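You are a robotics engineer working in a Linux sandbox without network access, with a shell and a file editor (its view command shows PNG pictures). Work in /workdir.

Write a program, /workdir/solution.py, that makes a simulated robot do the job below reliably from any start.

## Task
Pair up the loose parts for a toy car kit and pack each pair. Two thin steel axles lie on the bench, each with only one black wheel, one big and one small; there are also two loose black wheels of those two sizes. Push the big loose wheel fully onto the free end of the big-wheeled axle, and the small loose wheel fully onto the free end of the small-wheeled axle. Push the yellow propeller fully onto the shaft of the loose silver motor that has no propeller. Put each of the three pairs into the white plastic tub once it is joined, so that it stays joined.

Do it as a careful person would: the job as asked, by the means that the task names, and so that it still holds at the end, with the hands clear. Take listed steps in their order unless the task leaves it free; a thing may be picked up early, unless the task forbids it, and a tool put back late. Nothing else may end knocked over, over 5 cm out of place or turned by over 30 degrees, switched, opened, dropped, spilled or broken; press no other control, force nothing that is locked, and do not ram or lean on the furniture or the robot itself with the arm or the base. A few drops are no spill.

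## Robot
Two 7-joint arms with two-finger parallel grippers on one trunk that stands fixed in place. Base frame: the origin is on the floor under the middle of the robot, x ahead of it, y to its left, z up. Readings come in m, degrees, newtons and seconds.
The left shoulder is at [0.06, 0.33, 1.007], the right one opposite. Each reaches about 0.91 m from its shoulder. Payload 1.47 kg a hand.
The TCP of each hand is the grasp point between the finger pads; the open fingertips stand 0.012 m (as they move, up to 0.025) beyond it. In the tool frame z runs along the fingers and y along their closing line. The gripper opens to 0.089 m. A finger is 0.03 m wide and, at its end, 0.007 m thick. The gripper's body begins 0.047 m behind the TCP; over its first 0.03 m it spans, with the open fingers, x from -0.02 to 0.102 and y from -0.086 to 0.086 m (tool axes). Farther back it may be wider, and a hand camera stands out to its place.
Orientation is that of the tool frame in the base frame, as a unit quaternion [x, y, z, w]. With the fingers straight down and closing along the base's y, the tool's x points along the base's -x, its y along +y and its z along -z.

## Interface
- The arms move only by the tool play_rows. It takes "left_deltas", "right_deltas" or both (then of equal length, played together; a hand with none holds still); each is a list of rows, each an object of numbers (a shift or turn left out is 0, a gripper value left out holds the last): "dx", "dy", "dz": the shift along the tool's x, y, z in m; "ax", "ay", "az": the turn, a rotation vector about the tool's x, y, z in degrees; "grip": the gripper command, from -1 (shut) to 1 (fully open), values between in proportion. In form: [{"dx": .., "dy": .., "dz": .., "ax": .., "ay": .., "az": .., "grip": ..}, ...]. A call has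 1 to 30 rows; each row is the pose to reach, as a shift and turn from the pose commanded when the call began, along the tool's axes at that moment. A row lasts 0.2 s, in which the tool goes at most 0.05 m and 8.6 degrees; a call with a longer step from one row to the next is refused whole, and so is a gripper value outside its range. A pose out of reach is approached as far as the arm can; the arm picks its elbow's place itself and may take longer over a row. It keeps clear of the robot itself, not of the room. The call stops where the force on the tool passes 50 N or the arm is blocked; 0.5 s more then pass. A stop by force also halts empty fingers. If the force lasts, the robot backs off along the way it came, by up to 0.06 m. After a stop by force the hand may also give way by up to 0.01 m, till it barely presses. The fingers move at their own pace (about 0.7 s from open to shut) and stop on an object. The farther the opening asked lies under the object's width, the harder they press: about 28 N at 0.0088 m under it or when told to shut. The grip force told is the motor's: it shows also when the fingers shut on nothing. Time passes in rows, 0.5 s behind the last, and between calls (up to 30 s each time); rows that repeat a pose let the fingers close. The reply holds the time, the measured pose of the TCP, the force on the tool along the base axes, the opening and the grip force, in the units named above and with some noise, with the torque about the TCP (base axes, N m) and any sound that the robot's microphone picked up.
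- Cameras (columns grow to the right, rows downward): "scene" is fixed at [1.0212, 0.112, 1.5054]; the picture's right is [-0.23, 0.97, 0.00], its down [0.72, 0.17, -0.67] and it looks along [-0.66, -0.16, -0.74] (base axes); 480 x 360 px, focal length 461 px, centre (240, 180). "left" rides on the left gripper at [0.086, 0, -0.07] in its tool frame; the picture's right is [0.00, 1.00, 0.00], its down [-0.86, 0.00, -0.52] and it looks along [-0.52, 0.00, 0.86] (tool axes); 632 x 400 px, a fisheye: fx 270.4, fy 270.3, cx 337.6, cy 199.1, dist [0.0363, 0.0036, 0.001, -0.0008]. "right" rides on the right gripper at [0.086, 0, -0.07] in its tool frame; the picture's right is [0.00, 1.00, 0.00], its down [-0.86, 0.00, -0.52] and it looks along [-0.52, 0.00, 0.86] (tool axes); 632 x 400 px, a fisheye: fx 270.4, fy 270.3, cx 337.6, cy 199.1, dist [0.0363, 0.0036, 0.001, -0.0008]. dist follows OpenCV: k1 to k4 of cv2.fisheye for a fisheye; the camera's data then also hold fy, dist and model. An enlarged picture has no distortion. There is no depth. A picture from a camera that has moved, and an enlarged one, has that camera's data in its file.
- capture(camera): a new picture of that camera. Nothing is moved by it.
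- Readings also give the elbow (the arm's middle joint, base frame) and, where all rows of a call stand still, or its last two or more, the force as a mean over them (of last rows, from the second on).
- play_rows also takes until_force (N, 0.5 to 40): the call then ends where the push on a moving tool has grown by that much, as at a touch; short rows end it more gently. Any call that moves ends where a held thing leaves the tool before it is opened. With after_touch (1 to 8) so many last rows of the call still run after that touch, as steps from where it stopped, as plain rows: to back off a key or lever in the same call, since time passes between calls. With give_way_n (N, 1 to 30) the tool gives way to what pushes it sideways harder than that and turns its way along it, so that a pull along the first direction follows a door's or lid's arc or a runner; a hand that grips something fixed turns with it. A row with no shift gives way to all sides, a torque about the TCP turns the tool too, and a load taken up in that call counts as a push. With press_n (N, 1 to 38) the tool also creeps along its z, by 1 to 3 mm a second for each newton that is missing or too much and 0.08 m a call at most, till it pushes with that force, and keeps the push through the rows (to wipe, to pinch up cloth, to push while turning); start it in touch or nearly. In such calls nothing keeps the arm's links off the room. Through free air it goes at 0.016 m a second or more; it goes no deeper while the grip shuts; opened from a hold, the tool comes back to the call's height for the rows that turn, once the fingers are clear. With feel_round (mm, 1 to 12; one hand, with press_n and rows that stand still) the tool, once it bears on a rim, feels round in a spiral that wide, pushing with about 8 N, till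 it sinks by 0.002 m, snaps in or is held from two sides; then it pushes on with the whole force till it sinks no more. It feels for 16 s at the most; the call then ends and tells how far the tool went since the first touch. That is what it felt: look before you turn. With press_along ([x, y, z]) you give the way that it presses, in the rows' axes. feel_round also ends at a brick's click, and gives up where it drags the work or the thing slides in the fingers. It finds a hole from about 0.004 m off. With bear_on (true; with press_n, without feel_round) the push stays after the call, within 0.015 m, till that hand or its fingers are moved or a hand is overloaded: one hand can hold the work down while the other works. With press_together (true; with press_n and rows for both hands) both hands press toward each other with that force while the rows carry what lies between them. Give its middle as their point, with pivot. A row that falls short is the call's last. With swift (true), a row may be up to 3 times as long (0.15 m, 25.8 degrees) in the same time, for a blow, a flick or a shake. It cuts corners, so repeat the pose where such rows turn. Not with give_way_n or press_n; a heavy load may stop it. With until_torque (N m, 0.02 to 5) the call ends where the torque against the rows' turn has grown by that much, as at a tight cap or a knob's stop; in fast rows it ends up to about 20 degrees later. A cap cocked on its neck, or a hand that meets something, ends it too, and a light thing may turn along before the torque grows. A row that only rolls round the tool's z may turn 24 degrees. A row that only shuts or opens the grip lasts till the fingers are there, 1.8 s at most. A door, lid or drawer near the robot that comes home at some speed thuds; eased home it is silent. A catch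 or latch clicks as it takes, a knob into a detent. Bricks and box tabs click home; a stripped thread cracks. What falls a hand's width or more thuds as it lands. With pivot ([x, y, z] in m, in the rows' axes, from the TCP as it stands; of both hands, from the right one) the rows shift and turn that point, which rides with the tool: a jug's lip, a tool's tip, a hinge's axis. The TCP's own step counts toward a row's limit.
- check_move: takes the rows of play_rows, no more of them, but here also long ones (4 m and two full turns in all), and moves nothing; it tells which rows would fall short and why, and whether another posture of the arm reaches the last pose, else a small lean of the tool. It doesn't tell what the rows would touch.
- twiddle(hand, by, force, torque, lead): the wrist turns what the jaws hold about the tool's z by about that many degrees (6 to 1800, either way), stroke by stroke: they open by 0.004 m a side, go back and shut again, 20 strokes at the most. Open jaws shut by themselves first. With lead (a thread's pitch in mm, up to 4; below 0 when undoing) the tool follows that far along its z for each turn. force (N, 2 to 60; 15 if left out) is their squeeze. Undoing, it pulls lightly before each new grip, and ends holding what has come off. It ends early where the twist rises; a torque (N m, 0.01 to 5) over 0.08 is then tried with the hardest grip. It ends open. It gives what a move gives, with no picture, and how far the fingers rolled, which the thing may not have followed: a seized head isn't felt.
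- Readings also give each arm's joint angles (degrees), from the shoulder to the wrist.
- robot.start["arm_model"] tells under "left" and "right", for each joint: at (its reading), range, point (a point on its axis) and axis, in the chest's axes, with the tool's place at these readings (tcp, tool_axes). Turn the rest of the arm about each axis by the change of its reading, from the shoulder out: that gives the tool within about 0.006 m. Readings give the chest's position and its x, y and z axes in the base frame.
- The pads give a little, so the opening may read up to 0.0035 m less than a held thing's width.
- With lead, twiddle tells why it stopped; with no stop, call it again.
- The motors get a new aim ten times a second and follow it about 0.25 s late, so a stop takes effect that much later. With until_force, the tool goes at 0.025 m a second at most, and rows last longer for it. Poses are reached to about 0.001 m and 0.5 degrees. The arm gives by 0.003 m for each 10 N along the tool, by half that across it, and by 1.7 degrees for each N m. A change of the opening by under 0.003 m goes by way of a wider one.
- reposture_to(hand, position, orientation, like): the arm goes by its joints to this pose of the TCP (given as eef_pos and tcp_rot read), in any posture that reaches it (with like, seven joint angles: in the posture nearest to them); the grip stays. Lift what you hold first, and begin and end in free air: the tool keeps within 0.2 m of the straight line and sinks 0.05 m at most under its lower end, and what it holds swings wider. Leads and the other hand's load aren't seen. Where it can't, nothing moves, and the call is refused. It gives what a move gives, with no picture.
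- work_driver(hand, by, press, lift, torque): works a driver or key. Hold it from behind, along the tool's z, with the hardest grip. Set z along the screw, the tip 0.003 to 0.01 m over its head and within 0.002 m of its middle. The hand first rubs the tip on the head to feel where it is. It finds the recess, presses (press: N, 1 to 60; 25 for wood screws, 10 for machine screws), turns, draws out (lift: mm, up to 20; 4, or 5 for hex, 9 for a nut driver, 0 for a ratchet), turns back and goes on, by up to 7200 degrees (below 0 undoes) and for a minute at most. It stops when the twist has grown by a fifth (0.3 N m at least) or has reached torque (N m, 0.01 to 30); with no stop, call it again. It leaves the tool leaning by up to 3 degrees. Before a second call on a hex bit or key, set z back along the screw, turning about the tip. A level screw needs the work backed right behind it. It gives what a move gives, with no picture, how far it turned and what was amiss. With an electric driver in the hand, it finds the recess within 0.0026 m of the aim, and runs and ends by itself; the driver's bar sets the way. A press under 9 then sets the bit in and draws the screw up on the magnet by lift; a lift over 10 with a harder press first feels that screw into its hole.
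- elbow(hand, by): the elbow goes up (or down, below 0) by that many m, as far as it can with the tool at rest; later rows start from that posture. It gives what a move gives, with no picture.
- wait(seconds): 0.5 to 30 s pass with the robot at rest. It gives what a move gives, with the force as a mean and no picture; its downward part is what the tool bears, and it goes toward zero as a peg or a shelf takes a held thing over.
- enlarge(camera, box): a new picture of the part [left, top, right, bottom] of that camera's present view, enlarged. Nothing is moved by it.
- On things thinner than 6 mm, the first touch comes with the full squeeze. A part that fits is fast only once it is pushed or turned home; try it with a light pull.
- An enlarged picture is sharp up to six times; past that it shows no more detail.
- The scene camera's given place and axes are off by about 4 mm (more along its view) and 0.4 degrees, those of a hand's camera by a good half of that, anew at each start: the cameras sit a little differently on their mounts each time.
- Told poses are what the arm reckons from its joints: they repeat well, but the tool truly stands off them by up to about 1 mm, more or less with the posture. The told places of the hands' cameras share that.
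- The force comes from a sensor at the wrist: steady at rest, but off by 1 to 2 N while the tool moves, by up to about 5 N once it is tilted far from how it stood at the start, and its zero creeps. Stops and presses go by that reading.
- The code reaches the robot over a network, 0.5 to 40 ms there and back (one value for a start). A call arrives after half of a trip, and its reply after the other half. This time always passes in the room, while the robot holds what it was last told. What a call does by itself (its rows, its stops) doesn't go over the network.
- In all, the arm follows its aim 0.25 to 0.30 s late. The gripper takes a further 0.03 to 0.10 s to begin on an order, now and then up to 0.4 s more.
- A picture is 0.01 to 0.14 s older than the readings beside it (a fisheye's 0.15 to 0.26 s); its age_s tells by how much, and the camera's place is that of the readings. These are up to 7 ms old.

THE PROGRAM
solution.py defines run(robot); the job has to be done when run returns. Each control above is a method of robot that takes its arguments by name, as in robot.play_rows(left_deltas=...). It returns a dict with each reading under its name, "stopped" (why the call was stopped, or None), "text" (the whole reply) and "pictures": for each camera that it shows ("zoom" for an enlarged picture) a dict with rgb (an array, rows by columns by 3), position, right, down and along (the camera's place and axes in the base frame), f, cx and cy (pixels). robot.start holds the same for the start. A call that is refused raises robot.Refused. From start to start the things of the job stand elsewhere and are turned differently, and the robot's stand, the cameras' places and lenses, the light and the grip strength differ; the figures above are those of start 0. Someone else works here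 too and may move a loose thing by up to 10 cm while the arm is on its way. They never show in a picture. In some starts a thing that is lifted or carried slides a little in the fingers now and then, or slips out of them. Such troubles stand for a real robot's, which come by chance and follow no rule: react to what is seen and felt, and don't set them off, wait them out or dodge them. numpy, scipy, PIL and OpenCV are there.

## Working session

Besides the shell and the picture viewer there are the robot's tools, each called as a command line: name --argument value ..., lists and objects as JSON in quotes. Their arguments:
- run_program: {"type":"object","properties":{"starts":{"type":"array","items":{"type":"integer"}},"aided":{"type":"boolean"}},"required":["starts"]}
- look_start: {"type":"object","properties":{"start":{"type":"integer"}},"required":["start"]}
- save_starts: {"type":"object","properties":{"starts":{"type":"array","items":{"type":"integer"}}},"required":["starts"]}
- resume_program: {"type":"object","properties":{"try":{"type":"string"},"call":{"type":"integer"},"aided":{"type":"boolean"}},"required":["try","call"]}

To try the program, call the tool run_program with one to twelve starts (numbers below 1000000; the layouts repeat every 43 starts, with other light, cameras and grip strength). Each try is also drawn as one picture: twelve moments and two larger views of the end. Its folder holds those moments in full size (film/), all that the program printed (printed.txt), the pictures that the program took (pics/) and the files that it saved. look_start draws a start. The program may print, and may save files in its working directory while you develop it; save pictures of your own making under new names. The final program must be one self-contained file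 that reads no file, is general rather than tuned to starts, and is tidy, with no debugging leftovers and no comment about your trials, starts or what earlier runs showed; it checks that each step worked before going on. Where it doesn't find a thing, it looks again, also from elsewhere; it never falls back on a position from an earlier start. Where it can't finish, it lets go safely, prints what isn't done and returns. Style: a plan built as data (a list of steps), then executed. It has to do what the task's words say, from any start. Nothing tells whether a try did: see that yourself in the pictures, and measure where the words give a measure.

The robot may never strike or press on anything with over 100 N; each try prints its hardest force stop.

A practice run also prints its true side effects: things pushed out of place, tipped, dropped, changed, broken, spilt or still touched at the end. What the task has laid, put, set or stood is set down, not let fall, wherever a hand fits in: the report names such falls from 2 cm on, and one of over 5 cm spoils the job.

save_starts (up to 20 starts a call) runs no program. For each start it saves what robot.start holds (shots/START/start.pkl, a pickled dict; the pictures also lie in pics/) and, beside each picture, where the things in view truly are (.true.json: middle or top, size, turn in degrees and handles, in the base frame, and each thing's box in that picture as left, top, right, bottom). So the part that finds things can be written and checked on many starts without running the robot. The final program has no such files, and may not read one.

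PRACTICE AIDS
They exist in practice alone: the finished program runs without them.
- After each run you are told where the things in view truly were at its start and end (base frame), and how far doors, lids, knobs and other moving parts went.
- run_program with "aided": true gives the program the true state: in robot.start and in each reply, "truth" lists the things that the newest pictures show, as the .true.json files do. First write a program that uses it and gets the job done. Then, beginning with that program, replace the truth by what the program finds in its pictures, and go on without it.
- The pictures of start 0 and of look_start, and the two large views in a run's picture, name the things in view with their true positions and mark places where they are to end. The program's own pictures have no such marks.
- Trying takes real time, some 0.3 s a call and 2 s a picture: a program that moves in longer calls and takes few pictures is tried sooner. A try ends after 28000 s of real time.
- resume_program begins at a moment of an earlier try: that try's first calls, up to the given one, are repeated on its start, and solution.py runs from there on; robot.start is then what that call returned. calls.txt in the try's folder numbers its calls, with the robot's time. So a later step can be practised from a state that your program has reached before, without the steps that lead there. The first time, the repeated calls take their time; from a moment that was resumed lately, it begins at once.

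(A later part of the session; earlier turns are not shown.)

```bash
cd /workdir && cat src/d_motion.py src/e_eyes.py
```

```text
# -------------------------------------------------------------------- motion


class Trouble(Exception):
    """A step did not work out."""


class Kinematics:
    """One arm's joints, to choose postures with the elbow up."""

    def __init__(self, model, chest):
        self.axes = unit(np.array(model["axis"]) @ chest[:3, :3].T)
        self.points = apply(chest, 1000 * np.array(model["point"]))
        self.zero = np.array(model["at"], float)
        self.low, self.high = np.array(model["range"], float).T
        tool = shift(1000 * np.array(model["tcp"]))
        tool[:3, :3] = np.array(model["tool_axes"]).T
        self.tool = chest @ tool
        self.roll_sense = np.sign(self.axes[6] @ self.tool[:3, 2])

    def forward(self, joints):
        """The tool's pose and its Jacobian."""
        pose, axes, points = np.eye(4), [], []
        for axis, point, change in zip(self.axes, self.points, joints - self.zero):
            axes.append(pose[:3, :3] @ axis)
            points.append(apply(pose, point))
            pose = pose @ turned(np.eye(4), axis * change, point)
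        pose = pose @ self.tool
        linear = np.radians(np.cross(axes, pose[:3, 3] - np.array(points)))
        return pose, np.c_[linear, axes].T

    def solve(self, goal):
        """Joint angles for the pose, clear of limits and full stretch, or None."""
        low, high = self.low + 6, self.high - 6
        low[3], low[5], low[6], high[6] = 34, -60, -720, 720
        weight = np.array([1, 1, 1, 4, 4, 4.0])
        free = [0, 1, 3, 4, 5, 6]
        for swivel in (0, 25, -25):
            joints = np.array([25, 20, swivel, 90, 0, 65, 0.0])
            joints[6] = self.roll_sense * roll_of(inverse(self.forward(joints)[0]) @ goal)
            for _ in range(25):
                pose, jacobian = self.forward(joints)
                error = weight * np.r_[goal[:3, 3] - pose[:3, 3], rotation_of(goal @ inverse(pose))]
                if np.linalg.norm(error) < 0.5:
                    break
                j = jacobian[:, free] * weight[:, None]
                step = np.linalg.solve(j.T @ j + 0.05 * np.eye(6), j.T @ error)
                joints[free] += step * min(1, 25 / np.abs(step).max())
                joints = np.clip(joints, low, high)
            else:
                return None
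            joints[6] = (joints[6] + 180) % 360 - 180
            if self.low[6] + 8 < joints[6] < self.high[6] - 8:
                return joints
        return None


class Arms:
    """The robot's controls in terms of poses."""

    def __init__(self, robot):
        self.robot = robot
        self.state = robot.start
        self.sounds = []
        chest = shift(1000 * np.array(self.state["chest position"]))
        chest[:3, :3] = np.array(self.state["chest axes"]).T
        self.kinematics = {h: Kinematics(robot.start["arm_model"][h], chest) for h in HANDS}

    def pose(self, hand):
        pose = shift(1000 * np.array(self.state[hand + "_eef_pos"]))
        pose[:3, :3] = Rotation.from_quat(self.state[hand + "_tcp_rot"]).as_matrix()
        return pose

    def opening(self, hand):
        return 1000 * self.state[hand + "_width"]

    def force(self, hand):
        return np.array(self.state.get(hand + "_mean force", self.state[hand + "_force"]))

    def reaches(self, hand, *poses):
        return all(self.kinematics[hand].solve(pose) is not None for pose in poses)

    def call(self, control, **arguments):
        """Run one control; returns why it was stopped, or None."""
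        try:
            self.state = getattr(self.robot, control)(**arguments)
        except self.robot.Refused as refusal:
            raise Trouble(f"a move was refused: {refusal}") from None
        if self.state.get("heard"):
            self.sounds.append(str(self.state["heard"]))
        return self.state["stopped"]

    def path(self, hand, goal, pace, far=False):
        """Poses a row apart on the straight way; a far one rolls the way round that the wrist can."""
        start = self.pose(hand)
        step = inverse(start) @ goal
        roll = roll_of(step)
        lean = rotation_of(step @ turn(-roll * Z))
        if far:
            wrist = self.posture(hand, goal)[6] - self.state[hand + "_joint angles"][6]
            roll += 360 * round((wrist * self.kinematics[hand].roll_sense - roll) / 360)
        count = int(max(np.linalg.norm(step[:3, 3]) / pace, np.hypot(np.linalg.norm(lean), roll) / 7.5)) + 1
        return [start @ shift(t * step[:3, 3]) @ turn(t * lean) @ turn(t * roll * Z)
                for t in np.arange(1, count + 1) / count]

    def follow(self, hand, path, opening=None, touch=None):
        """Go through the poses; returns whether a touch of that many newtons ended the move."""
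        for first in range(0, len(path), 22):
            here = inverse(self.pose(hand))
            steps = [here @ pose for pose in path[first:first + 22]]
            rows = [dict(zip(("dx", "dy", "dz", "ax", "ay", "az"),
                             np.r_[step[:3, 3] / 1000, rotation_of(step)].tolist())) for step in steps]
            if opening is not None:
                rows[0]["grip"] = self.grip_value(opening)
            guard = {"until_force": touch} if touch else {}
            stopped = self.call("play_rows", **{hand + "_deltas": rows}, **guard)
            if stopped and touch and "as was asked" in stopped:
                return True
            if stopped:
                raise Trouble(stopped)
        if not near(self.pose(hand), path[-1], 10, 4):
            raise Trouble(f"the {hand} arm fell short")
        return False

    def glide(self, hand, goal, pace=30, rest=0, opening=None, touch=None):
        """Go straight, by `pace` a row at most, then stand for `rest` rows."""
        return self.follow(hand, self.path(hand, goal, pace) + [goal] * rest, opening, touch)

    def posture(self, hand, goal):
        joints = self.kinematics[hand].solve(goal)
        if joints is None:
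            raise Trouble(f"a pose is out of the {hand} arm's reach")
        return joints

    def swing(self, hand, goal):
        """Go by the joints, through free air, into a posture with the elbow up."""
        stopped = self.call(
            "reposture_to", hand=hand, position=(goal[:3, 3] / 1000).tolist(),
            orientation=Rotation.from_matrix(goal[:3, :3]).as_quat().tolist(),
            like=self.posture(hand, goal).tolist())
        if stopped:
            raise Trouble(stopped)

    @staticmethod
    def grip_value(opening):
        return float(np.clip(opening / 44.5 - 1, -1, 1))

    def grip(self, hand, opening):
        self.call("play_rows", **{hand + "_deltas": [{"grip": self.grip_value(opening)}]})


# ------------------------------------------------------------------- cameras


class Eyes:
    """The two hand cameras."""

    def __init__(self, arms):
        self.arms = arms
        self.mount_error = {}
        self.lens = {hand: View.of(arms.robot.capture(camera=hand)["pictures"][hand], inverse(arms.pose(hand)))
                     for hand in HANDS}

    def view(self, hand, picture):
        tool = self.arms.pose(hand)
        return View.of(picture, tool @ self.mount_error.get(hand, np.eye(4)) @ inverse(tool))

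    def wide(self, hand):
        return self.view(hand, self.arms.robot.capture(camera=hand)["pictures"][hand])

    def close(self, hand, point, span):
        """An enlarged picture, `span` wide at the point."""
        lens, point = self.lens[hand], apply(inverse(self.arms.pose(hand)), point)
        half = int(min(span * lens.scale(point), *lens.size) / 2)
        middle = np.clip(lens.project(point).astype(int), half, lens.size - half)
        reply = self.arms.robot.enlarge(camera=hand, box=np.r_[middle - half, middle + half].tolist())
        return self.view(hand, reply["pictures"]["zoom"])

    def blockers(self):
        return [(fingers(self.arms.opening(hand)), self.arms.pose(hand)) for hand in HANDS]

    def calibrate(self, hand):
        """Find how the camera sits on its mount, by where it sees the hand's own fingers."""
        shape, tool = fingers(self.arms.opening(hand)), self.arms.pose(hand)
        view = self.close(hand, apply(tool, 5 * Z), self.arms.opening(hand) + 50)
        fits = []
        for depth in (-5, 0, 5):
            guess = shift(depth * unit(tool[:3, 3] - view.eye)) @ tool
            guess = shift(best_shift(shape, guess, view, 8)) @ guess
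            fits.append(fit(shape, guess, [view], tool, tool, (4, 4, 4, 0.1, 0.1, 0.1), slack=[0.01 * np.eye(3)]))
        seen, support = max(fits, key=lambda result: result[1][0])
        self.debug = view, shape, seen, support
        if support[0] > 0.5:
            self.mount_error[hand] = inverse(seen) @ tool
```

```bash
cd /workdir && cat src/f_bench.py src/g_hands.py
```

```text
# --------------------------------------------------------- a map of the bench


def cells_of(points):
    cells = np.rint((points[..., :2] - GRID[0, 0, :2]) / CELL).astype(int)
    cells = np.clip(cells, 0, np.array(GRID.shape[:2]) - 1)
    return cells[..., 0], cells[..., 1]


def footprint(points):
    return paint([points], GRID[0, 0], GRID.shape[:2]) > 0.3


def stamp(relief, shape, pose):
    """Raise a map of heights to the shape's upper side."""
    for solid in shape.solids:
        solid = solid.placed(pose)
        inside, roofs = footprint(solid.points), solid.planes[solid.planes[:, 2] > 0.2]
        tops = -(GRID[inside] @ roofs[:, :3].T + roofs[:, 3]) / roofs[:, 2]
        relief[inside] = np.maximum(relief[inside], tops.min(axis=1))


def lift_needed(relief, points):
    """How far the points have to rise to be clear of the relief."""
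    return float((relief[cells_of(points)] - points[..., 2]).max())


class Bench:
    """What the cameras have shown: the bench's height, its bare wood and where things lie."""

    def __init__(self, eyes):
        self.eyes = eyes
        self.height = bench_height(*(eyes.wide(hand) for hand in HANDS))
        self.bare = np.zeros(GRID.shape[:2], bool)
        self.places = {}

    def flatten(self, view):
        return TopView(view, self.height, self.eyes.blockers())

    def note_bare(self, top):
        covered = top.covered > 0
        for shape, pose in self.places.items():
            covered &= ~top.hidden_by(shape, pose, self.height)
        self.bare[top.seen] = ~covered[top.seen]

    def examine(self, hand, point):
        """Look closely at what lies there."""
        top = self.flatten(self.eyes.close(hand, point, 180))
        self.places.update(top.recognise(point, PARTS))
        return top

    def confirm(self, hand, shape):
        """Look again at a part that was seen before; returns its pose."""
        self.note_bare(self.examine(hand, self.places.pop(shape)[:3, 3]))
        if shape not in self.places:
            raise Trouble(f"the {shape.name} is no longer where it was")
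        return self.places[shape]

    def examine_tub(self, hand, guess, blockers=()):
        """Fit the tub near the guess; returns whether it is there."""
        view = self.eyes.close(hand, apply(guess, TUB_HEIGHT * Z), 200)
        blockers = [*self.eyes.blockers(), *blockers]
        start = shift(best_shift(TUB, guess, view, 6, blockers)) @ guess
        pose, support = fit(TUB, start, [view], at_height(guess, self.height), np.eye(4),
                            (5, 5, 0.3, 0.1, 0.1, 5), blockers)
        self.debug = view, pose, support
        if support[0] > 0.42:
            self.places[TUB] = frame(pose[:3, 3], Z, pose[:3, 0])
        return support[0] > 0.42

    def seek_tub(self, hand, top, blockers=()):
        clearness, guess = top.rim()
        return clearness > 0.045 and self.examine_tub(hand, guess, blockers)

    def scan(self, hand):
        """Take in everything that this camera shows and that is not known yet."""
        top = self.flatten(self.eyes.wide(hand))
        if TUB not in self.places:
            self.seek_tub(hand, top)
        for spot, _ in top.blobs():
            if not any(top.hidden_by(*known, self.height)[cells_of(spot)] for known in self.places.items()):
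                self.examine(hand, spot)
        self.note_bare(top)

    def relief(self, margin, unknown=72, without=None):
        """Heights of what stands on the bench, widened by the margin; other things count as `unknown` high."""
        relief = (self.height + unknown * ~self.bare).astype(np.float32)
        for shape, pose in self.places.items():
            if shape is not without:
                stamp(relief, shape, pose)
        return cv2.dilate(relief, disc(2 * margin))

    def free_spots(self, point):
        """Spots of bare bench with room round them, the nearest to the point first."""
        free = (self.relief(1) < self.height + 1).astype(np.uint8)
        room = CELL * cv2.distanceTransform(free, cv2.DIST_L2, 5)
        spots = GRID[::12, ::12][room[::12, ::12] > 65]
        return sorted(spots, key=lambda spot: np.linalg.norm((spot - point)[:2]))


# ---------------------------------------------- taking, carrying, setting down

OPEN = 89.0
HOVER = 125.0                # of the fingertips over the bench, for a look and for a swing
ROD, ROD_DEPTH = 2.0, 9.0    # an axle's thickness, and how far from the fingertips it is held


@dataclass
class Grasp:
    tool: np.ndarray
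    width: float
    opening: float    # on the way down
    flat: bool        # the fingertips have to go right down to the bench
    pitch: float
    for_joining: bool


@dataclass
class Load:
    shape: Shape
    pose: np.ndarray  # in the tool's frame
    grasp: Grasp


def grasps(shape, pose, floor):
    """All ways to take a part that lies so. For joining, a shaft has to point away from the camera."""
    flat = abs(pose[2, 2]) > 0.8
    width, depth = 2 * shape.radius, 5.0 if flat else 11.0
    if shape.kind == "propeller":
        width = 61.0   # over the tips of two blades
        blades = [pose @ turn(120 * k * Z) @ turn(180 * X) for k in range(3)]
        holds = [(apply(blade, (5, 9, 0)), blade[:3, :3] @ level(68)) for blade in blades]
    elif flat:
        holds = [(pose[:3, 3], level(yaw)) for yaw in range(0, 360, 15)]
    elif shape.kind == "wheels":
        width, depth = ROD, ROD_DEPTH
        holds = [(apply(pose, shape.middle), sense * pose[:3, 2]) for sense in (1, -1)]
    else:
        holds = [(pose[:3, 3], -pose[:3, 2])]
    opening = min(max(width + 16, 26), 70)
    for (point, ahead), sense, pitch in itertools.product(holds, (1, -1), (0, 6, -6, 12, -12, 20, -20, 30, -30)):
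        toward_low_corner = -np.clip(pitch, -8, 8) if flat else 0
        tool = (frame(point, -Z, sense * ahead) @ turn(pitch * Y)
                @ shift((-toward_low_corner, 0, depth - finger_reach(width))))
        tips = apply(tool, [(x, 0, finger_reach(width)) for x in (-11, 11)])[:, 2].min()
        rise = floor - tips if flat else max(floor + 2 - tips, 0)
        yield Grasp(shift(rise * Z) @ tool, width, opening, flat, abs(pitch), sense > 0 and abs(pitch) <= 12)


class Hands:
    """Moves that mind what stands on the bench and what the fingers hold."""

    def __init__(self, arms, eyes, bench):
        self.arms, self.eyes, self.bench = arms, eyes, bench
        self.loads = {}

    def held(self, hand):
        """The shape in that hand and its pose."""
        return self.loads[hand].shape, self.arms.pose(hand) @ self.loads[hand].pose

    def bulk(self, hand):
        """Points on the hand and its load, in the tool's frame."""
        load = self.loads[hand]
        return np.vstack([hand_points(round(load.grasp.width)), apply(load.pose, load.shape.points)])

    def check_hold(self, hand):
        load = self.loads[hand]
        if abs(self.arms.opening(hand) - load.grasp.width) > min(3.5, load.grasp.width / 2):
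            raise Trouble(f"the {load.shape.name} is not held properly")

    def rise(self, hand):
        """Draw an empty hand back and up to where it may swing."""
        tool = self.arms.pose(hand)
        missing = self.bench.height + HOVER - apply(tool, hand_points(round(self.arms.opening(hand))))[:, 2].min()
        if missing > 15:
            back = tool @ shift(-min(missing, 75) * Z)
            self.arms.glide(hand, back, pace=15)
            self.arms.glide(hand, self.drawn_in(hand, at_height(back, tool[2, 3] + missing)))

    def drawn_in(self, hand, tool):
        """The pose a little nearer to the shoulder, since the arm reaches less far when raised."""
        return shift(20 * unit((self.arms.kinematics[hand].points[1] - tool[:3, 3]) * (X + Y))) @ tool

    def go_empty(self, hand, goal, opening=OPEN):
        if not near(self.arms.pose(hand), goal, 10, 5):
            self.rise(hand)
            self.arms.swing(hand, goal)
        self.arms.grip(hand, opening)

    def park(self, hand):
        self.go_empty(hand, frame((400, SIDE[hand] * 380, self.bench.height + 220), -Z, -SIDE[hand] * Y))

    def carry(self, hand, goal):
        """Take the load to the goal, no higher than the things on the way ask for."""
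        start, relief, bulk = self.arms.pose(hand), self.bench.relief(12), self.bulk(hand)
        way = [start, *self.arms.path(hand, goal, 20, far=True)]
        cruise = 14 + max(lift_needed(relief, apply(at_height(pose, 0), bulk)) for pose in way)
        if cruise > start[2, 3] + 3:
            self.arms.glide(hand, at_height(start, cruise), pace=15)
        self.arms.follow(hand, self.arms.path(hand, at_height(goal, max(cruise, goal[2, 3])), 25, far=True))
        self.arms.glide(hand, goal, pace=15, rest=1)
        self.check_hold(hand)

    def grasp_chooser(self, shape):
        """A function that picks a hand's best grasp of the shape at a pose, or None."""
        tight, roomy = self.bench.relief(2, 30, shape), self.bench.relief(12, 72, shape)

        def cost(grasp):
            points = apply(grasp.tool, hand_points(round(grasp.opening)))
            return (4 * grasp.pitch + angle_between(grasp.tool[:3, 0], X) / 10
                    + 30 * (lift_needed(roomy, points) > 3) + 300 * (lift_needed(tight, points) > 3))

        def choose(hand, pose, for_joining, dearest=np.inf):
            ways = [g for g in grasps(shape, pose, self.bench.height) if g.for_joining or not for_joining]
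            return next((g for g in sorted(ways, key=cost)
                         if cost(g) < dearest and self.arms.reaches(hand, g.tool, self.hover(hand, g))), None)
        return choose

    def hover(self, hand, grasp):
        return self.drawn_in(hand, grasp.tool @ shift(HOVER / grasp.tool[2, 2] * Z))

    def take(self, hand, shape, for_joining):
        """Look at the part from above and from close by, grip it and lift it a little."""
        arms, bench = self.arms, self.bench

        def plan(pose):
            grasp = self.grasp_chooser(shape)(hand, pose, for_joining)
            if grasp is None:
                raise Trouble(f"the {hand} hand cannot get at the {shape.name}")
            return grasp

        grasp = plan(bench.places[shape])
        self.go_empty(hand, self.hover(hand, grasp))
        pose = bench.confirm(hand, shape)
        grasp = plan(pose)
        if not near(arms.pose(hand), self.hover(hand, grasp), 40, 10):
            self.go_empty(hand, self.hover(hand, grasp))
        over = apply(pose, shape.points)[:, 2].max() - bench.height + 8
        arms.glide(hand, shift(max(over, 80) * Z) @ grasp.tool, opening=grasp.opening)
        arms.glide(hand, shift(over * Z) @ grasp.tool, pace=15, rest=1)

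        view = self.eyes.close(hand, apply(pose, shape.middle), 100)
        seen, support = fit(shape, pose, [view], pose, np.eye(4), (2, 2, 0.5, 1, 1, 2), self.eyes.blockers())
        self.debug = view, seen, support
        if support[0] < 0.45:
            raise Trouble(f"the {shape.name} is no longer where it was")
        tool = shift((seen[:3, 3] - pose[:3, 3]) * (X + Y)) @ grasp.tool
        self.descend(hand, tool, grasp)

        in_hand = inverse(arms.pose(hand)) @ shape.set_on(seen, bench.height)
        in_hand[1, 3] = (inverse(tool) @ seen)[1, 3]
        arms.grip(hand, max(grasp.width - 3, 0))
        arms.grip(hand, 0)
        self.loads[hand] = Load(shape, in_hand, grasp)
        del bench.places[shape]
        self.check_hold(hand)
        arms.glide(hand, shift(20 * Z) @ tool, pace=8)
        self.check_hold(hand)

    def descend(self, hand, tool, grasp):
        """Lower the open fingers round a part. For a flat one they feel for the bench, which tells its height."""
        if self.arms.glide(hand, shift(8 * grasp.flat * Z) @ tool, pace=3, touch=4):
            raise Trouble("the fingers met something on the way down")
        if grasp.flat:
            if not self.arms.glide(hand, shift(-12 * Z) @ tool, pace=1, touch=3):
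                raise Trouble("the fingertips did not meet the bench")
            reach = finger_reach(self.arms.opening(hand))
            self.bench.height = apply(self.arms.pose(hand), [(-11, 0, reach), (11, 0, reach)])[:, 2].min()

    def lower_and_release(self, hand, tool, spare):
        """Go down to the tool's pose and on till the load rests, then open by `spare`."""
        self.check_hold(hand)
        if not self.arms.glide(hand, shift(-25 * Z) @ tool, pace=1.2, touch=2.5):
            raise Trouble("the load came to rest on nothing")
        return self.release(hand, spare)

    def release(self, hand, spare):
        self.arms.grip(hand, self.arms.opening(hand) + spare)
        return self.loads.pop(hand)

    def set_down(self, hand, point, suits=lambda pose: True):
        """Lay the load on a free spot near the point, as it lay before but for its yaw."""
        load, relief = self.loads[hand], self.bench.relief(10)
        for spot, yaw in itertools.product(self.bench.free_spots(point)[:60], (0, 60, -60, 120, -120, 180)):
            tool = turn(yaw * Z) @ load.grasp.tool
            tool = shift((spot - apply(tool @ load.pose, load.shape.middle)) * (X + Y)) @ tool
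            tool = shift((self.bench.height - apply(tool, self.bulk(hand))[:, 2].min()) * Z) @ tool
            if (lift_needed(relief, apply(tool, self.bulk(hand))) < 1
                    and self.arms.reaches(hand, tool, shift(90 * Z) @ tool) and suits(tool @ load.pose)):
                self.carry(hand, shift(12 * Z) @ tool)
                self.lower_and_release(hand, tool, 12)
                self.bench.places[load.shape] = tool @ load.pose
                return
        raise Trouble(f"there is no free spot for the {load.shape.name}")
```

```bash
cd /workdir && cat src/h_join.py src/h2_pack.py src/i_job.py src/z_debug.py
```

```text
# ------------------------------------------------------------------- joining

LOOK_GAP = 26.0   # from the shaft's tip to the hole, at which both cameras see both parts
SLANT = 35.0      # of the shaft over the level
PROBES = [[np.zeros(3)] + [radius * level(yaw) for yaw in np.arange(first, 360, step)]
          for radius, first, step in ((0.8, 0, 60), (1.4, 30, 60), (1.6, 0, 60))]


class Joiner:
    """Pushes the part in one hand onto the shaft in the other."""

    def __init__(self, hands, pair, holder):
        self.hands, self.arms, self.eyes = hands, hands.arms, hands.eyes
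        self.pair, self.holder, self.pusher = pair, holder, OTHER[holder]

    def aimed(self, hand, mouth, direction, tool_axis, toward):
        """The tool's pose that puts its load's mouth there, facing that way, with a tool axis rolled `toward`."""
        load = self.hands.loads[hand]
        own = frame(apply(load.pose, load.shape.mouth * Z), load.pose[:3, 2], tool_axis)
        return frame(mouth, direction, toward) @ inverse(own)

    def tip(self):
        """A frame at the shaft's tip, z along the shaft."""
        shape, pose = self.hands.held(self.holder)
        return frame(apply(pose, shape.mouth * Z), pose[:3, 2], X)

    def hole(self):
        """Where the hole's entrance is, in the tip's frame."""
        shape, pose = self.hands.held(self.pusher)
        return apply(inverse(self.tip()) @ pose, shape.mouth * Z)

    def facing(self, offset):
        """The pusher's pose with the hole at that offset from the tip."""
        tip = self.tip()
        return self.aimed(self.pusher, apply(tip, offset), -tip[:3, 2], X, X)

    def meet(self, point):
        """Bring the parts face to face, low over the bench near the point."""
        axis = apply(turn(SIDE[self.pusher] * SLANT * X), SIDE[self.pusher] * Y)
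        tools = {self.holder: self.aimed(self.holder, np.zeros(3), axis, Z, -Z),
                 self.pusher: self.aimed(self.pusher, np.zeros(3), -axis, X, X)}
        bulk = np.vstack([apply(tool, self.hands.bulk(hand)) for hand, tool in tools.items()])
        relief = self.hands.bench.relief(25)
        spots = [point * (X + Y) + (x, y, 0) for x in range(-100, 101, 25) for y in range(-50, 151, 25)]
        spots = [spot + (lift_needed(relief, bulk + spot) + 22) * Z for spot in spots]
        for spot in sorted(spots, key=lambda s: s[2] + np.linalg.norm((s - point)[:2]) / 6):
            if all(self.arms.reaches(hand, shift(spot + along * axis) @ tool)
                   for hand, tool in tools.items() for along in (-20, 70)):
                self.hands.carry(self.holder, shift(spot) @ tools[self.holder])
                self.hands.carry(self.pusher, self.facing(70 * Z))
                return
        raise Trouble("there is no place where both hands can meet")

    def measure(self):
        """Find both parts' poses in the fingers.

        Each camera is trusted only across the plane through itself and the shaft. Its own
        error is then the same for both parts and drops out of their offset.
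        """
        tip, hands = self.tip(), (self.holder, self.pusher)
        views = [self.eyes.close(hand, apply(tip, 4 * Z), 88) for hand in hands]
        slack = []
        for view in views:
            across = unit(np.cross(view.eye - tip[:3, 3], tip[:3, 2]))
            slack.append(np.eye(3) - 0.99 * np.outer(across, across))
        self.debug = [views]
        for hand in hands[::-1]:
            self.hands.check_hold(hand)
            tool, (shape, expected) = self.arms.pose(hand), self.hands.held(hand)
            blockers = [*self.eyes.blockers(), self.hands.held(OTHER[hand])]
            fits = []
            for pivot in (0, 7, -7, 15, -15):
                guess = turned(expected, pivot * tool[:3, 1])
                starts = [best_shift(shape, guess, view, 8, blockers) for view in views]
                fits.append(fit(shape, guess, views, expected, tool, (4, 2, 5, 1, 6, 1), blockers, slack, starts))
                if min(fits[-1][1]) > 0.65:
                    break
            pose, support = max(fits, key=lambda result: min(result[1]))
            self.debug.append((hand, shape, pose, support, len(fits), inverse(tool) @ expected, inverse(tool) @ pose))
            if min(support) < 0.35:
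                raise Trouble(f"the {shape.name} cannot be made out in the fingers")
            self.hands.loads[hand].pose = inverse(tool) @ pose

    def line_up(self):
        for _ in range(5):
            self.arms.glide(self.pusher, self.facing(LOOK_GAP * Z), pace=12, rest=4)
            self.measure()
            if near(self.arms.pose(self.pusher), self.facing(LOOK_GAP * Z), 1.5, 2.5):
                return

    def probe(self, aside):
        """Push lightly, with the hole that far beside where it seems to belong; returns whether the shaft went in."""
        for _ in range(3):
            self.arms.glide(self.pusher, self.facing(aside + 3 * Z), pace=6)
            if np.linalg.norm((self.hole() - aside)[:2]) < 0.2:
                break
        self.arms.sounds.clear()
        touched = self.arms.glide(self.pusher, self.facing(aside - 17 * Z), pace=1, touch=3.5)
        depth = -self.hole()[2]
        self.debug = touched, self.hole(), list(self.arms.sounds)
        return touched and ("snap" in str(self.arms.sounds) or abs(depth - HOLE_DEPTH) < 2.5)

    def tension(self):
        """The pull between the hands along the shaft, as the wrists read it."""
        return (self.arms.force(self.holder) - self.arms.force(self.pusher)) @ self.tip()[:3, 2] / 2

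    def press_home(self, slack_reading):
        """Press firmly, then pull lightly; returns whether the part holds."""
        def move(length, **how):
            self.arms.glide(self.pusher, shift(length * self.tip()[:3, 2]) @ self.arms.pose(self.pusher), **how)

        move(-14, pace=1, touch=5)
        seated = self.hole()[2]
        self.debug = [(self.tension() - slack_reading, self.hole(), list(self.arms.sounds))]
        for _ in range(8):
            pull = self.tension() - slack_reading
            move(np.clip(4 - pull, 1.5, 6), pace=2, rest=3)
            self.debug.append((self.tension() - slack_reading, self.hole(), list(self.arms.sounds)))
            if self.hole()[2] > seated + 4:
                return False
            if self.tension() - slack_reading > 3:
                move(-4, pace=2)
                return True
        return False

    def hand_over(self):
        """Leave the pair to the holder. It moves on to an axle's middle, to be slim enough for the tub."""
        hand, whole = self.holder, self.pair.whole
        tool, shaft, hub = self.arms.pose(hand), self.hands.held(hand)[1], self.hands.held(self.pusher)[1]
        pose, grasp = frame(shaft[:3, 3], shaft[:3, 2], hub[:3, 0]), self.hands.loads[hand].grasp
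        if whole.kind == "wheels":
            self.arms.grip(hand, grasp.width + 12)
            tool[:3, 3] = apply(pose, whole.middle) + (ROD_DEPTH - finger_reach(ROD)) * tool[:3, 2]
            self.arms.glide(hand, tool, pace=8)
            self.arms.grip(hand, 0)
            grasp.width = ROD
        self.hands.loads[hand] = Load(whole, inverse(tool) @ pose, grasp)
        self.hands.check_hold(hand)
        self.hands.release(self.pusher, 16)

    def join(self):
        try:
            for probes in PROBES:
                self.line_up()
                slack_reading = self.tension()
                if any(self.probe(aside) and self.press_home(slack_reading) for aside in probes):
                    self.hand_over()
                    return
            raise Trouble(f"the {self.pair.hub.name} does not go on")
        finally:
            self.arms.glide(self.pusher, shift(45 * self.tip()[:3, 2]) @ self.arms.pose(self.pusher), pace=10)


# ------------------------------------------------------------------- packing

BERTHS = ((0, 14, 0), (0, -18, 0), (0, 0, 90))   # wished for in the tub: along, across, yaw
LET_GO = 7.0                                     # how far the fingers open in the tub


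class Packer:
    """Lays the joined pairs into the tub."""

    def __init__(self, hands):
        self.hands, self.arms, self.eyes, self.bench = hands, hands.arms, hands.eyes, hands.bench
        self.contents = {}   # poses in the tub's frame

    def relief(self):
        tub = self.bench.places[TUB]
        relief = np.full(GRID.shape[:2], self.bench.height + TUB_HEIGHT, np.float32)
        relief[footprint(apply(tub, TUB_RIM[1]))] = self.bench.height + TUB_HEIGHT / 2
        relief[footprint(apply(tub, TUB_FLOOR))] = self.bench.height + TUB_FLOOR[0, 2]
        for shape, pose in self.contents.items():
            stamp(relief, shape, tub @ pose)
        return cv2.dilate(relief, disc(4))

    def berth(self, hand):
        """The tool's pose that brings the load deepest into the tub."""
        load, relief = self.hands.loads[hand], self.relief()
        middle = apply(load.pose, load.shape.middle)
        bulk = np.vstack([self.hands.bulk(hand), hand_points(round(load.grasp.width + LET_GO))])
        *wish, yaw = BERTHS[len(self.contents)]
        options = []
        for sense, lean in itertools.product((1, -1), (0, 6, -6, 12, -12)):
            centred = frame(np.zeros(3), -Z, sense * level(yaw)) @ turn(lean * X) @ shift(-middle)
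            for spot in itertools.product(range(-16, 17, 2), range(-22, 23, 2)):
                tool = self.bench.places[TUB] @ shift((*spot, 0)) @ centred
                lift = lift_needed(relief, apply(tool, bulk))
                cost = lift + 0.2 * np.linalg.norm(np.subtract(spot, wish)) + 0.1 * abs(lean) - tool[0, 0]
                options.append((cost, shift(lift * Z) @ tool))
        barred = []
        for _, tool in sorted(options, key=lambda option: option[0]):
            if not any(near(tool, other, 25, 3) for other in barred):
                if self.arms.reaches(hand, tool, self.above(tool)):
                    return tool
                barred.append(tool)
        raise Trouble("the tub is out of reach")

    def above(self, tool):
        return at_height(tool, self.bench.height + TUB_HEIGHT + 65)

    def pack(self, hand):
        self.hands.carry(hand, self.above(self.berth(hand)))
        blockers = [self.hands.held(hand)]
        if not (self.bench.examine_tub(hand, self.bench.places.pop(TUB), blockers)
                or self.bench.seek_tub(hand, self.bench.flatten(self.eyes.wide(hand)), blockers)):
            raise Trouble("the tub is no longer where it was")
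        tool = self.berth(hand)
        self.hands.carry(hand, self.above(tool))
        if self.arms.glide(hand, shift(16 * Z) @ tool, pace=3, touch=3):
            raise Trouble("the hand met something on the way into the tub")
        load = self.hands.lower_and_release(hand, tool, LET_GO)
        self.contents[load.shape] = inverse(self.bench.places[TUB]) @ self.arms.pose(hand) @ load.pose
        self.debug = tool, self.arms.pose(hand), self.contents[load.shape]
        self.arms.glide(hand, self.above(tool), pace=8)

    def check(self, hand, shape):
        """Look into the tub, to see that the pair lies there in one piece, and where."""
        tub, ahead = self.bench.places[TUB], self.arms.pose(hand)[:3, 0]
        self.hands.go_empty(hand, self.hands.drawn_in(hand, frame(apply(tub, 165 * Z) - 60 * X, -Z, X)))
        view, laid = self.eyes.close(hand, apply(tub, 20 * Z), 140), tub @ self.contents[shape]
        blockers = self.eyes.blockers()
        start = shift(best_shift(shape, laid, view, 30, blockers)) @ laid
        pose, support = fit(shape, start, [view], start, np.eye(4), (5, 5, 4, 10, 10, 10), blockers)
        self.debug = view, pose, support, laid
        if support[0] > 0.4:
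            self.contents[shape] = inverse(tub) @ pose


# ------------------------------------------------------------------- the job

# Where a hand looks from: ahead, out to its own side, and the camera's bearing from the fingers.
LOOKOUTS = ((540, 170, 195), (540, 200, 0), (660, 60, 195), (560, 380, 195), (430, 120, 300))
ATTEMPTS = 8


class Job:
    """The steps of the plan. The holder has the shaft and packs; the other hand pushes."""

    def __init__(self, robot):
        self.arms = Arms(robot)
        self.eyes = Eyes(self.arms)
        self.bench = Bench(self.eyes)
        self.hands = Hands(self.arms, self.eyes, self.bench)
        self.packer = Packer(self.hands)
        self.holder = "right"
        self.middle = 580 * X    # of the work, between the arms

    def shares(self, pair):
        """What each hand has to take, in order."""
        if pair.whole in self.bench.places:
            return [(self.holder, pair.whole)]
        return [(OTHER[self.holder], pair.hub), (self.holder, pair.shaft)]

    def missing(self, pair):
        return [s.name for s in (TUB, *dict(self.shares(pair)).values()) if s not in self.bench.places]

    def find(self, pair):
        for (ahead, out, bearing), hand in itertools.product(LOOKOUTS, HANDS):
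            if not self.missing(pair) and len(self.eyes.mount_error) == 2 and hand == HANDS[0]:
                break
            lookout = frame((ahead, SIDE[hand] * out, self.bench.height + 260), -Z, level(SIDE[hand] * bearing))
            if hand not in self.eyes.mount_error:
                self.hands.go_empty(hand, lookout, 52)
                self.eyes.calibrate(hand)
            self.hands.go_empty(hand, lookout)
            self.bench.scan(hand)
            self.hands.park(hand)
        if self.missing(pair):
            raise Trouble("not found: " + ", ".join(self.missing(pair)))
        self.holder = "left" if self.bench.places[TUB][1, 3] > 0 else "right"

    def bring_near(self, pair):
        """Lay anew whatever the hand that needs it cannot take as it lies."""
        for taker, shape in self.shares(pair):
            choose, pose = self.hands.grasp_chooser(shape), self.bench.places[shape]
            if choose(taker, pose, True, dearest=300):
                continue
            giver = next((hand for dearest in (24, 60, 300, np.inf) for hand in (taker, OTHER[taker])
                          if choose(hand, pose, False, dearest)), None)
            if giver is None:
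                raise Trouble(f"the {shape.name} is out of reach")
            self.hands.take(giver, shape, for_joining=False)
            self.hands.set_down(giver, self.middle, lambda new: choose(taker, new, True, dearest=16))
            self.hands.park(giver)

    def pick_up(self, pair):
        for hand, shape in self.shares(pair):
            self.hands.take(hand, shape, for_joining=True)
            if hand != self.holder:
                aside = self.middle + (-40, SIDE[hand] * 390, self.bench.height + 70)
                self.hands.carry(hand, frame(aside, -Z, X))

    def join(self, pair):
        holder, load = self.holder, self.hands.loads[self.holder]
        if load.shape is pair.whole:
            return
        joiner = Joiner(self.hands, pair, holder)
        joiner.meet(self.middle)
        joiner.join()
        self.hands.park(OTHER[holder])

    def pack(self, pair):
        self.packer.pack(self.holder)
        self.packer.check(self.holder, pair.whole)
        self.hands.park(self.holder)

    def start_over(self):
        """Put down what is still held, clear the hands away and forget where things lay."""
        for hand in (OTHER[self.holder], self.holder):
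            if hand in self.hands.loads and self.arms.opening(hand) > 1:
                self.hands.loads[hand].grasp.width = self.arms.opening(hand)
                self.hands.set_down(hand, self.middle + (hand != self.holder) * SIDE[hand] * 330 * Y)
            self.hands.loads.pop(hand, None)
            self.hands.park(hand)
        self.bench.places.clear()


@dataclass
class Step:
    action: object
    pair: Pair


PLAN = [Step(action, pair) for pair in PAIRS
        for action in (Job.find, Job.bring_near, Job.pick_up, Job.join, Job.pack)]


def carry_out(job, steps):
    """Do one pair's steps, from the first again after a trouble; returns the last trouble, or None."""
    trouble = None
    for _ in range(ATTEMPTS):
        try:
            if trouble:
                job.start_over()
            for step in steps:
                step.action(job, step.pair)
            return None
        except Trouble as error:
            trouble = error
            print(f"{steps[0].pair.whole.name}: {trouble}")
    return trouble


def run(robot):
    job = Job(robot)
    for pair, steps in itertools.groupby(PLAN, key=lambda step: step.pair):
        trouble = carry_out(job, list(steps))
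        print(f"NOT DONE: the {pair.whole.name} ({trouble})" if trouble else f"packed the {pair.whole.name}")


# ---- development harness
import pickle, time as _time, traceback
np.set_printoptions(precision=2, suppress=True, linewidth=200)
_log = open('log.txt', 'w'); _S = {'n': 0}
def _t(): return _S['arms'].state['time'] if 'arms' in _S else 0
def L(*a): print(f'[{_t():.0f}]', *a, file=_log, flush=True)
def _slim(v): return (cv2.imencode('.png', v.rgb)[1], v.pose, v.focal, v.centre, v.fisheye)
def _save(tag, views, **k):
    _S['n'] += 1; a = _S['arms']
    pickle.dump(dict(views=[_slim(v) for v in views], tools={h: (a.opening(h), a.pose(h)) for h in HANDS}, **k), open(f"d{_S['n']:03d}_{tag}.pkl", 'wb'))
    return f"d{_S['n']:03d}"
def _wrap(cls, name, after):
    f = getattr(cls, name)
    def g(self, *a, **k):
        self.debug = None; r = 'RAISED'
        try:
            r = f(self, *a, **k); return r
        finally:
            try: after(self, r, *a, **k)
            except Exception: L('harness', traceback.format_exc())
    setattr(cls, name, g)
def _truth(name):
    key = {'big loose wheel': 'big pull-off wheel', 'small loose wheel': 'small pull-off wheel', 'big-wheeled axle': 'big wheel set', 'small-wheeled axle': 'small wheel set', 'motor': 'can motor', 'propeller': 'yellow propeller', 'tub': 'tub for flat batteries'}.get(name)
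    return _S.get('truth', {}).get(key)
def _note(reply):
    if 'truth' in reply: _S['truth'] = {t['name']: t for t in reply['truth']}
def _init(self, r, robot): _S['arms'] = self
_wrap(Arms, '__init__', _init)
def _call(self, r, control, **k):
    _note(self.state)
    if r and 'as was asked' not in r or self.state.get('heard'): L('   call', control, r, self.state.get('heard'))
_wrap(Arms, 'call', _call)
_wrap(Eyes, 'calibrate', lambda s, r, h: L('cal', h, s.mount_error.get(h, np.eye(4))[:3, 3], s.debug[3]))
def _rec(s, r, point, shapes):
    m = sorted(s.debug[0], key=lambda m: -m[0])[:2] if s.debug else []
    L(' see', _save('see', [s.view], point=point, height=s.height), point[:2].round(), [(k.name, p[:3, 3].round(1), p[:3, 2]) for k, p in r.items()], s.debug and s.debug[2], [(x[3].name[:9], int(x[0]), round(float(x[1]), 2)) for x in m])
_wrap(TopView, 'recognise', _rec)
_wrap(Bench, 'examine_tub', lambda s, r, h, g, b=(): L(' tub', _save('tub', [s.debug[0]], items=[('tub', s.debug[1])]), r, s.debug[1][:3, 3], round(roll_of(s.debug[1]), 1), s.debug[2]))
def _take(s, r, hand, shape, for_joining):
    d = s.debug; l = s.loads.get(hand)
    L('take', hand, shape.name, r or '', d and (_save('take', [d[0]], items=[(shape.name, d[1])]), d[1][:3, 3], d[2]), 'w', round(s.arms.opening(hand), 1), 'bench', round(s.bench.height, 1), l and (l.grasp.pitch, l.grasp.tool[:2, 0], l.pose[:3, 3]))
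_wrap(Hands, 'take', _take)
_wrap(Hands, 'set_down', lambda s, r, hand, *a: L('set down', hand, r or '', s.arms.pose(hand)[:3, 3]))
_wrap(Joiner, 'meet', lambda s, r, p: L('meet', r or '', s.tip()[:3, 3]))
def _meas(s, r):
    d = s.debug
    L(' measure', _save('meas', d[0], items=[(x[1].name, x[2]) for x in d[1:]], before={x[0]: (x[1].name, x[5]) for x in d[1:]}), 'hole', s.hole(), *[f'| {x[3]} n{x[4]} {x[6][:3,3]} {x[6][:3,2]}' for x in d[1:]])
_wrap(Joiner, 'measure', _meas)
_wrap(Joiner, 'probe', lambda s, r, aside: L(' probe', aside[:2], r, s.debug))
_wrap(Joiner, 'press_home', lambda s, r, z: L(' press', r, [(round(float(f), 1), round(float(h[2]), 1)) for f, h, _ in s.debug or []], s.arms.sounds))
_wrap(Packer, 'pack', lambda s, r, h: L('pack', r or '', s.debug and ('plan z', round(s.debug[0][2, 3], 1), 'stop z', round(s.debug[1][2, 3], 1), 'lean', round(angle_between(s.debug[0][:3, 2], -Z)), 'in tub', apply(s.debug[2], list(s.contents)[-1].middle))))
_wrap(Packer, 'check', lambda s, r, h, sh: L('check', r or '', s.debug and (_save('check', [s.debug[0]], items=[(sh.name, s.debug[1])], laid=s.debug[3], tub=s.bench.places[TUB]), s.debug[2], apply(s.contents[sh], sh.middle))))
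_T0 = Trouble.__init__
def _tr(self, m): _T0(self, m); L('TROUBLE', m, [f.name for f in traceback.extract_stack()[-12:-1] if f.name != 'g'][-5:])
Trouble.__init__ = _tr
ATTEMPTS = 3
```

```bash
cd /workdir && ls && cat dev.py show.py ed.py lg.sh mk.sh && ls runs | tail -30 && ls shots | head -50
```

```text
ba.py
base.py
dev.py
ed.py
exp.py
fitprop.py
kin.py
lg.sh
mk.sh
mont.py
pics
runs
shots
show.py
solution.py
src
start0
summ.py
t1.py
t2.py
t3.py
t4.py
tmp
import glob,pickle,time,sys
for f in sorted(glob.glob('/workdir/src/[a-y]*.py')): exec(compile(open(f).read(),f,'exec'))
np.set_printoptions(precision=2,suppress=True,linewidth=170)
def draw(view,items,blockers=(),crop=None,size=None,gamma=0.7):
    im=((view.rgb[...,::-1]/255.)**gamma*255).astype('u1').copy(); allp=[]
    for shape,pose in items:
        allp.append(view.project(outline(shape,pose,view,blockers)[0]))
    p=np.vstack(allp+[np.zeros((0,2))])
    if crop and len(p):
        c=(p.min(0)+p.max(0))/2; h=(p.max(0)-p.min(0)).max()/2*crop; lo=c-h; s=size/(2*h)
    else: lo=np.zeros(2); s=(size or im.shape[1])/im.shape[1]
    size=size or im.shape[1]
    im=cv2.warpAffine(im,np.array([[s,0,(.5-lo[0])*s-.5],[0,s,(.5-lo[1])*s-.5]]),(size,size),flags=cv2.INTER_CUBIC)
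    for q in p: cv2.circle(im,tuple((((q-lo)*s-.5)*16).astype(int).tolist()),8,(0,255,0),-1,cv2.LINE_AA,4)
    return im
def sheet(ims,cols,name='tmp/m.png'):
    ims=list(ims)+[ims[0]*0]*(-len(ims)%cols)
    cv2.imwrite(name,np.vstack([np.hstack(ims[i:i+cols]) for i in range(0,len(ims),cols)]))
def toolpose(r,h):
    p=shift(1000*np.array(r[h+'_eef_pos'])); p[:3,:3]=Rotation.from_quat(r[h+'_tcp_rot']).as_matrix(); return p
SH={s.name:s for s in PARTS+(TUB,)}
def load(run,n):
    f=glob.glob(f'/workdir/runs/{run}/d{n:03d}_*.pkl')[0]; d=pickle.load(open(f,'rb'))
    d['views']=[View(cv2.imdecode(v[0],1),*v[1:]) for v in d['views']]
    d['bl']=[(fingers(w),p) for w,p in d['tools'].values()]
    d['items']=[(SH[n],p) for n,p in d.get('items',[])]
    return d
from dev import *
# show.py cols size run:n ...
ims=[]
for a in sys.argv[3:]:
    run,ns=a.split(':')
    for n in ns.split(','):
        d=load(run,int(n))
        for v in d['views']: ims.append(draw(v,d['items'],d['bl'],size=int(sys.argv[2]),gamma=.6))
sheet(ims,int(sys.argv[1]))
import glob
def sub(a,b):
    hits=[f for f in glob.glob('/workdir/src/*.py') if a in open(f).read()]
    assert len(hits)==1 and open(hits[0]).read().count(a)==1,(a,hits)
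    s=open(hits[0]).read(); open(hits[0],'w').write(s.replace(a,b))
# lg.sh run [grep pattern]
sed -e 's/array//g; s/; the commanded pose[^[]*got//; s/the force on the tool changed by as much as was asked/touch/; s/  */ /g; s/\[ /[/g; s/np.float64//g' runs/$1/log.txt | grep -E "${2:-.}" | cut -c1-${3:-200}
cat /workdir/src/[a-z]*.py > /workdir/solution.py; cd /workdir; python -m pyflakes solution.py 2>/dev/null | grep -v "_time"; python -c "import ast;ast.parse(open('solution.py').read())"
004_start0
005_start0
006_start0
007_start0
008_start0
009_start0
010_start1
010_start10
010_start2
010_start4
010_start6
010_start7
010_start8
010_start9
011_start6
012_start6
012_start7
012_start8
013_start1
013_start2
013_start4
013_start6
014_start1
015_start2
015_start4
015_start6
015_start7
0
1
10
11
12
13
14
15
16
17
18
19
2
20
21
22
23
24
25
26
27
28
29
3
30
31
32
33
34
35
36
37
38
39
4
40
41
42
5
6
7
8
9
```

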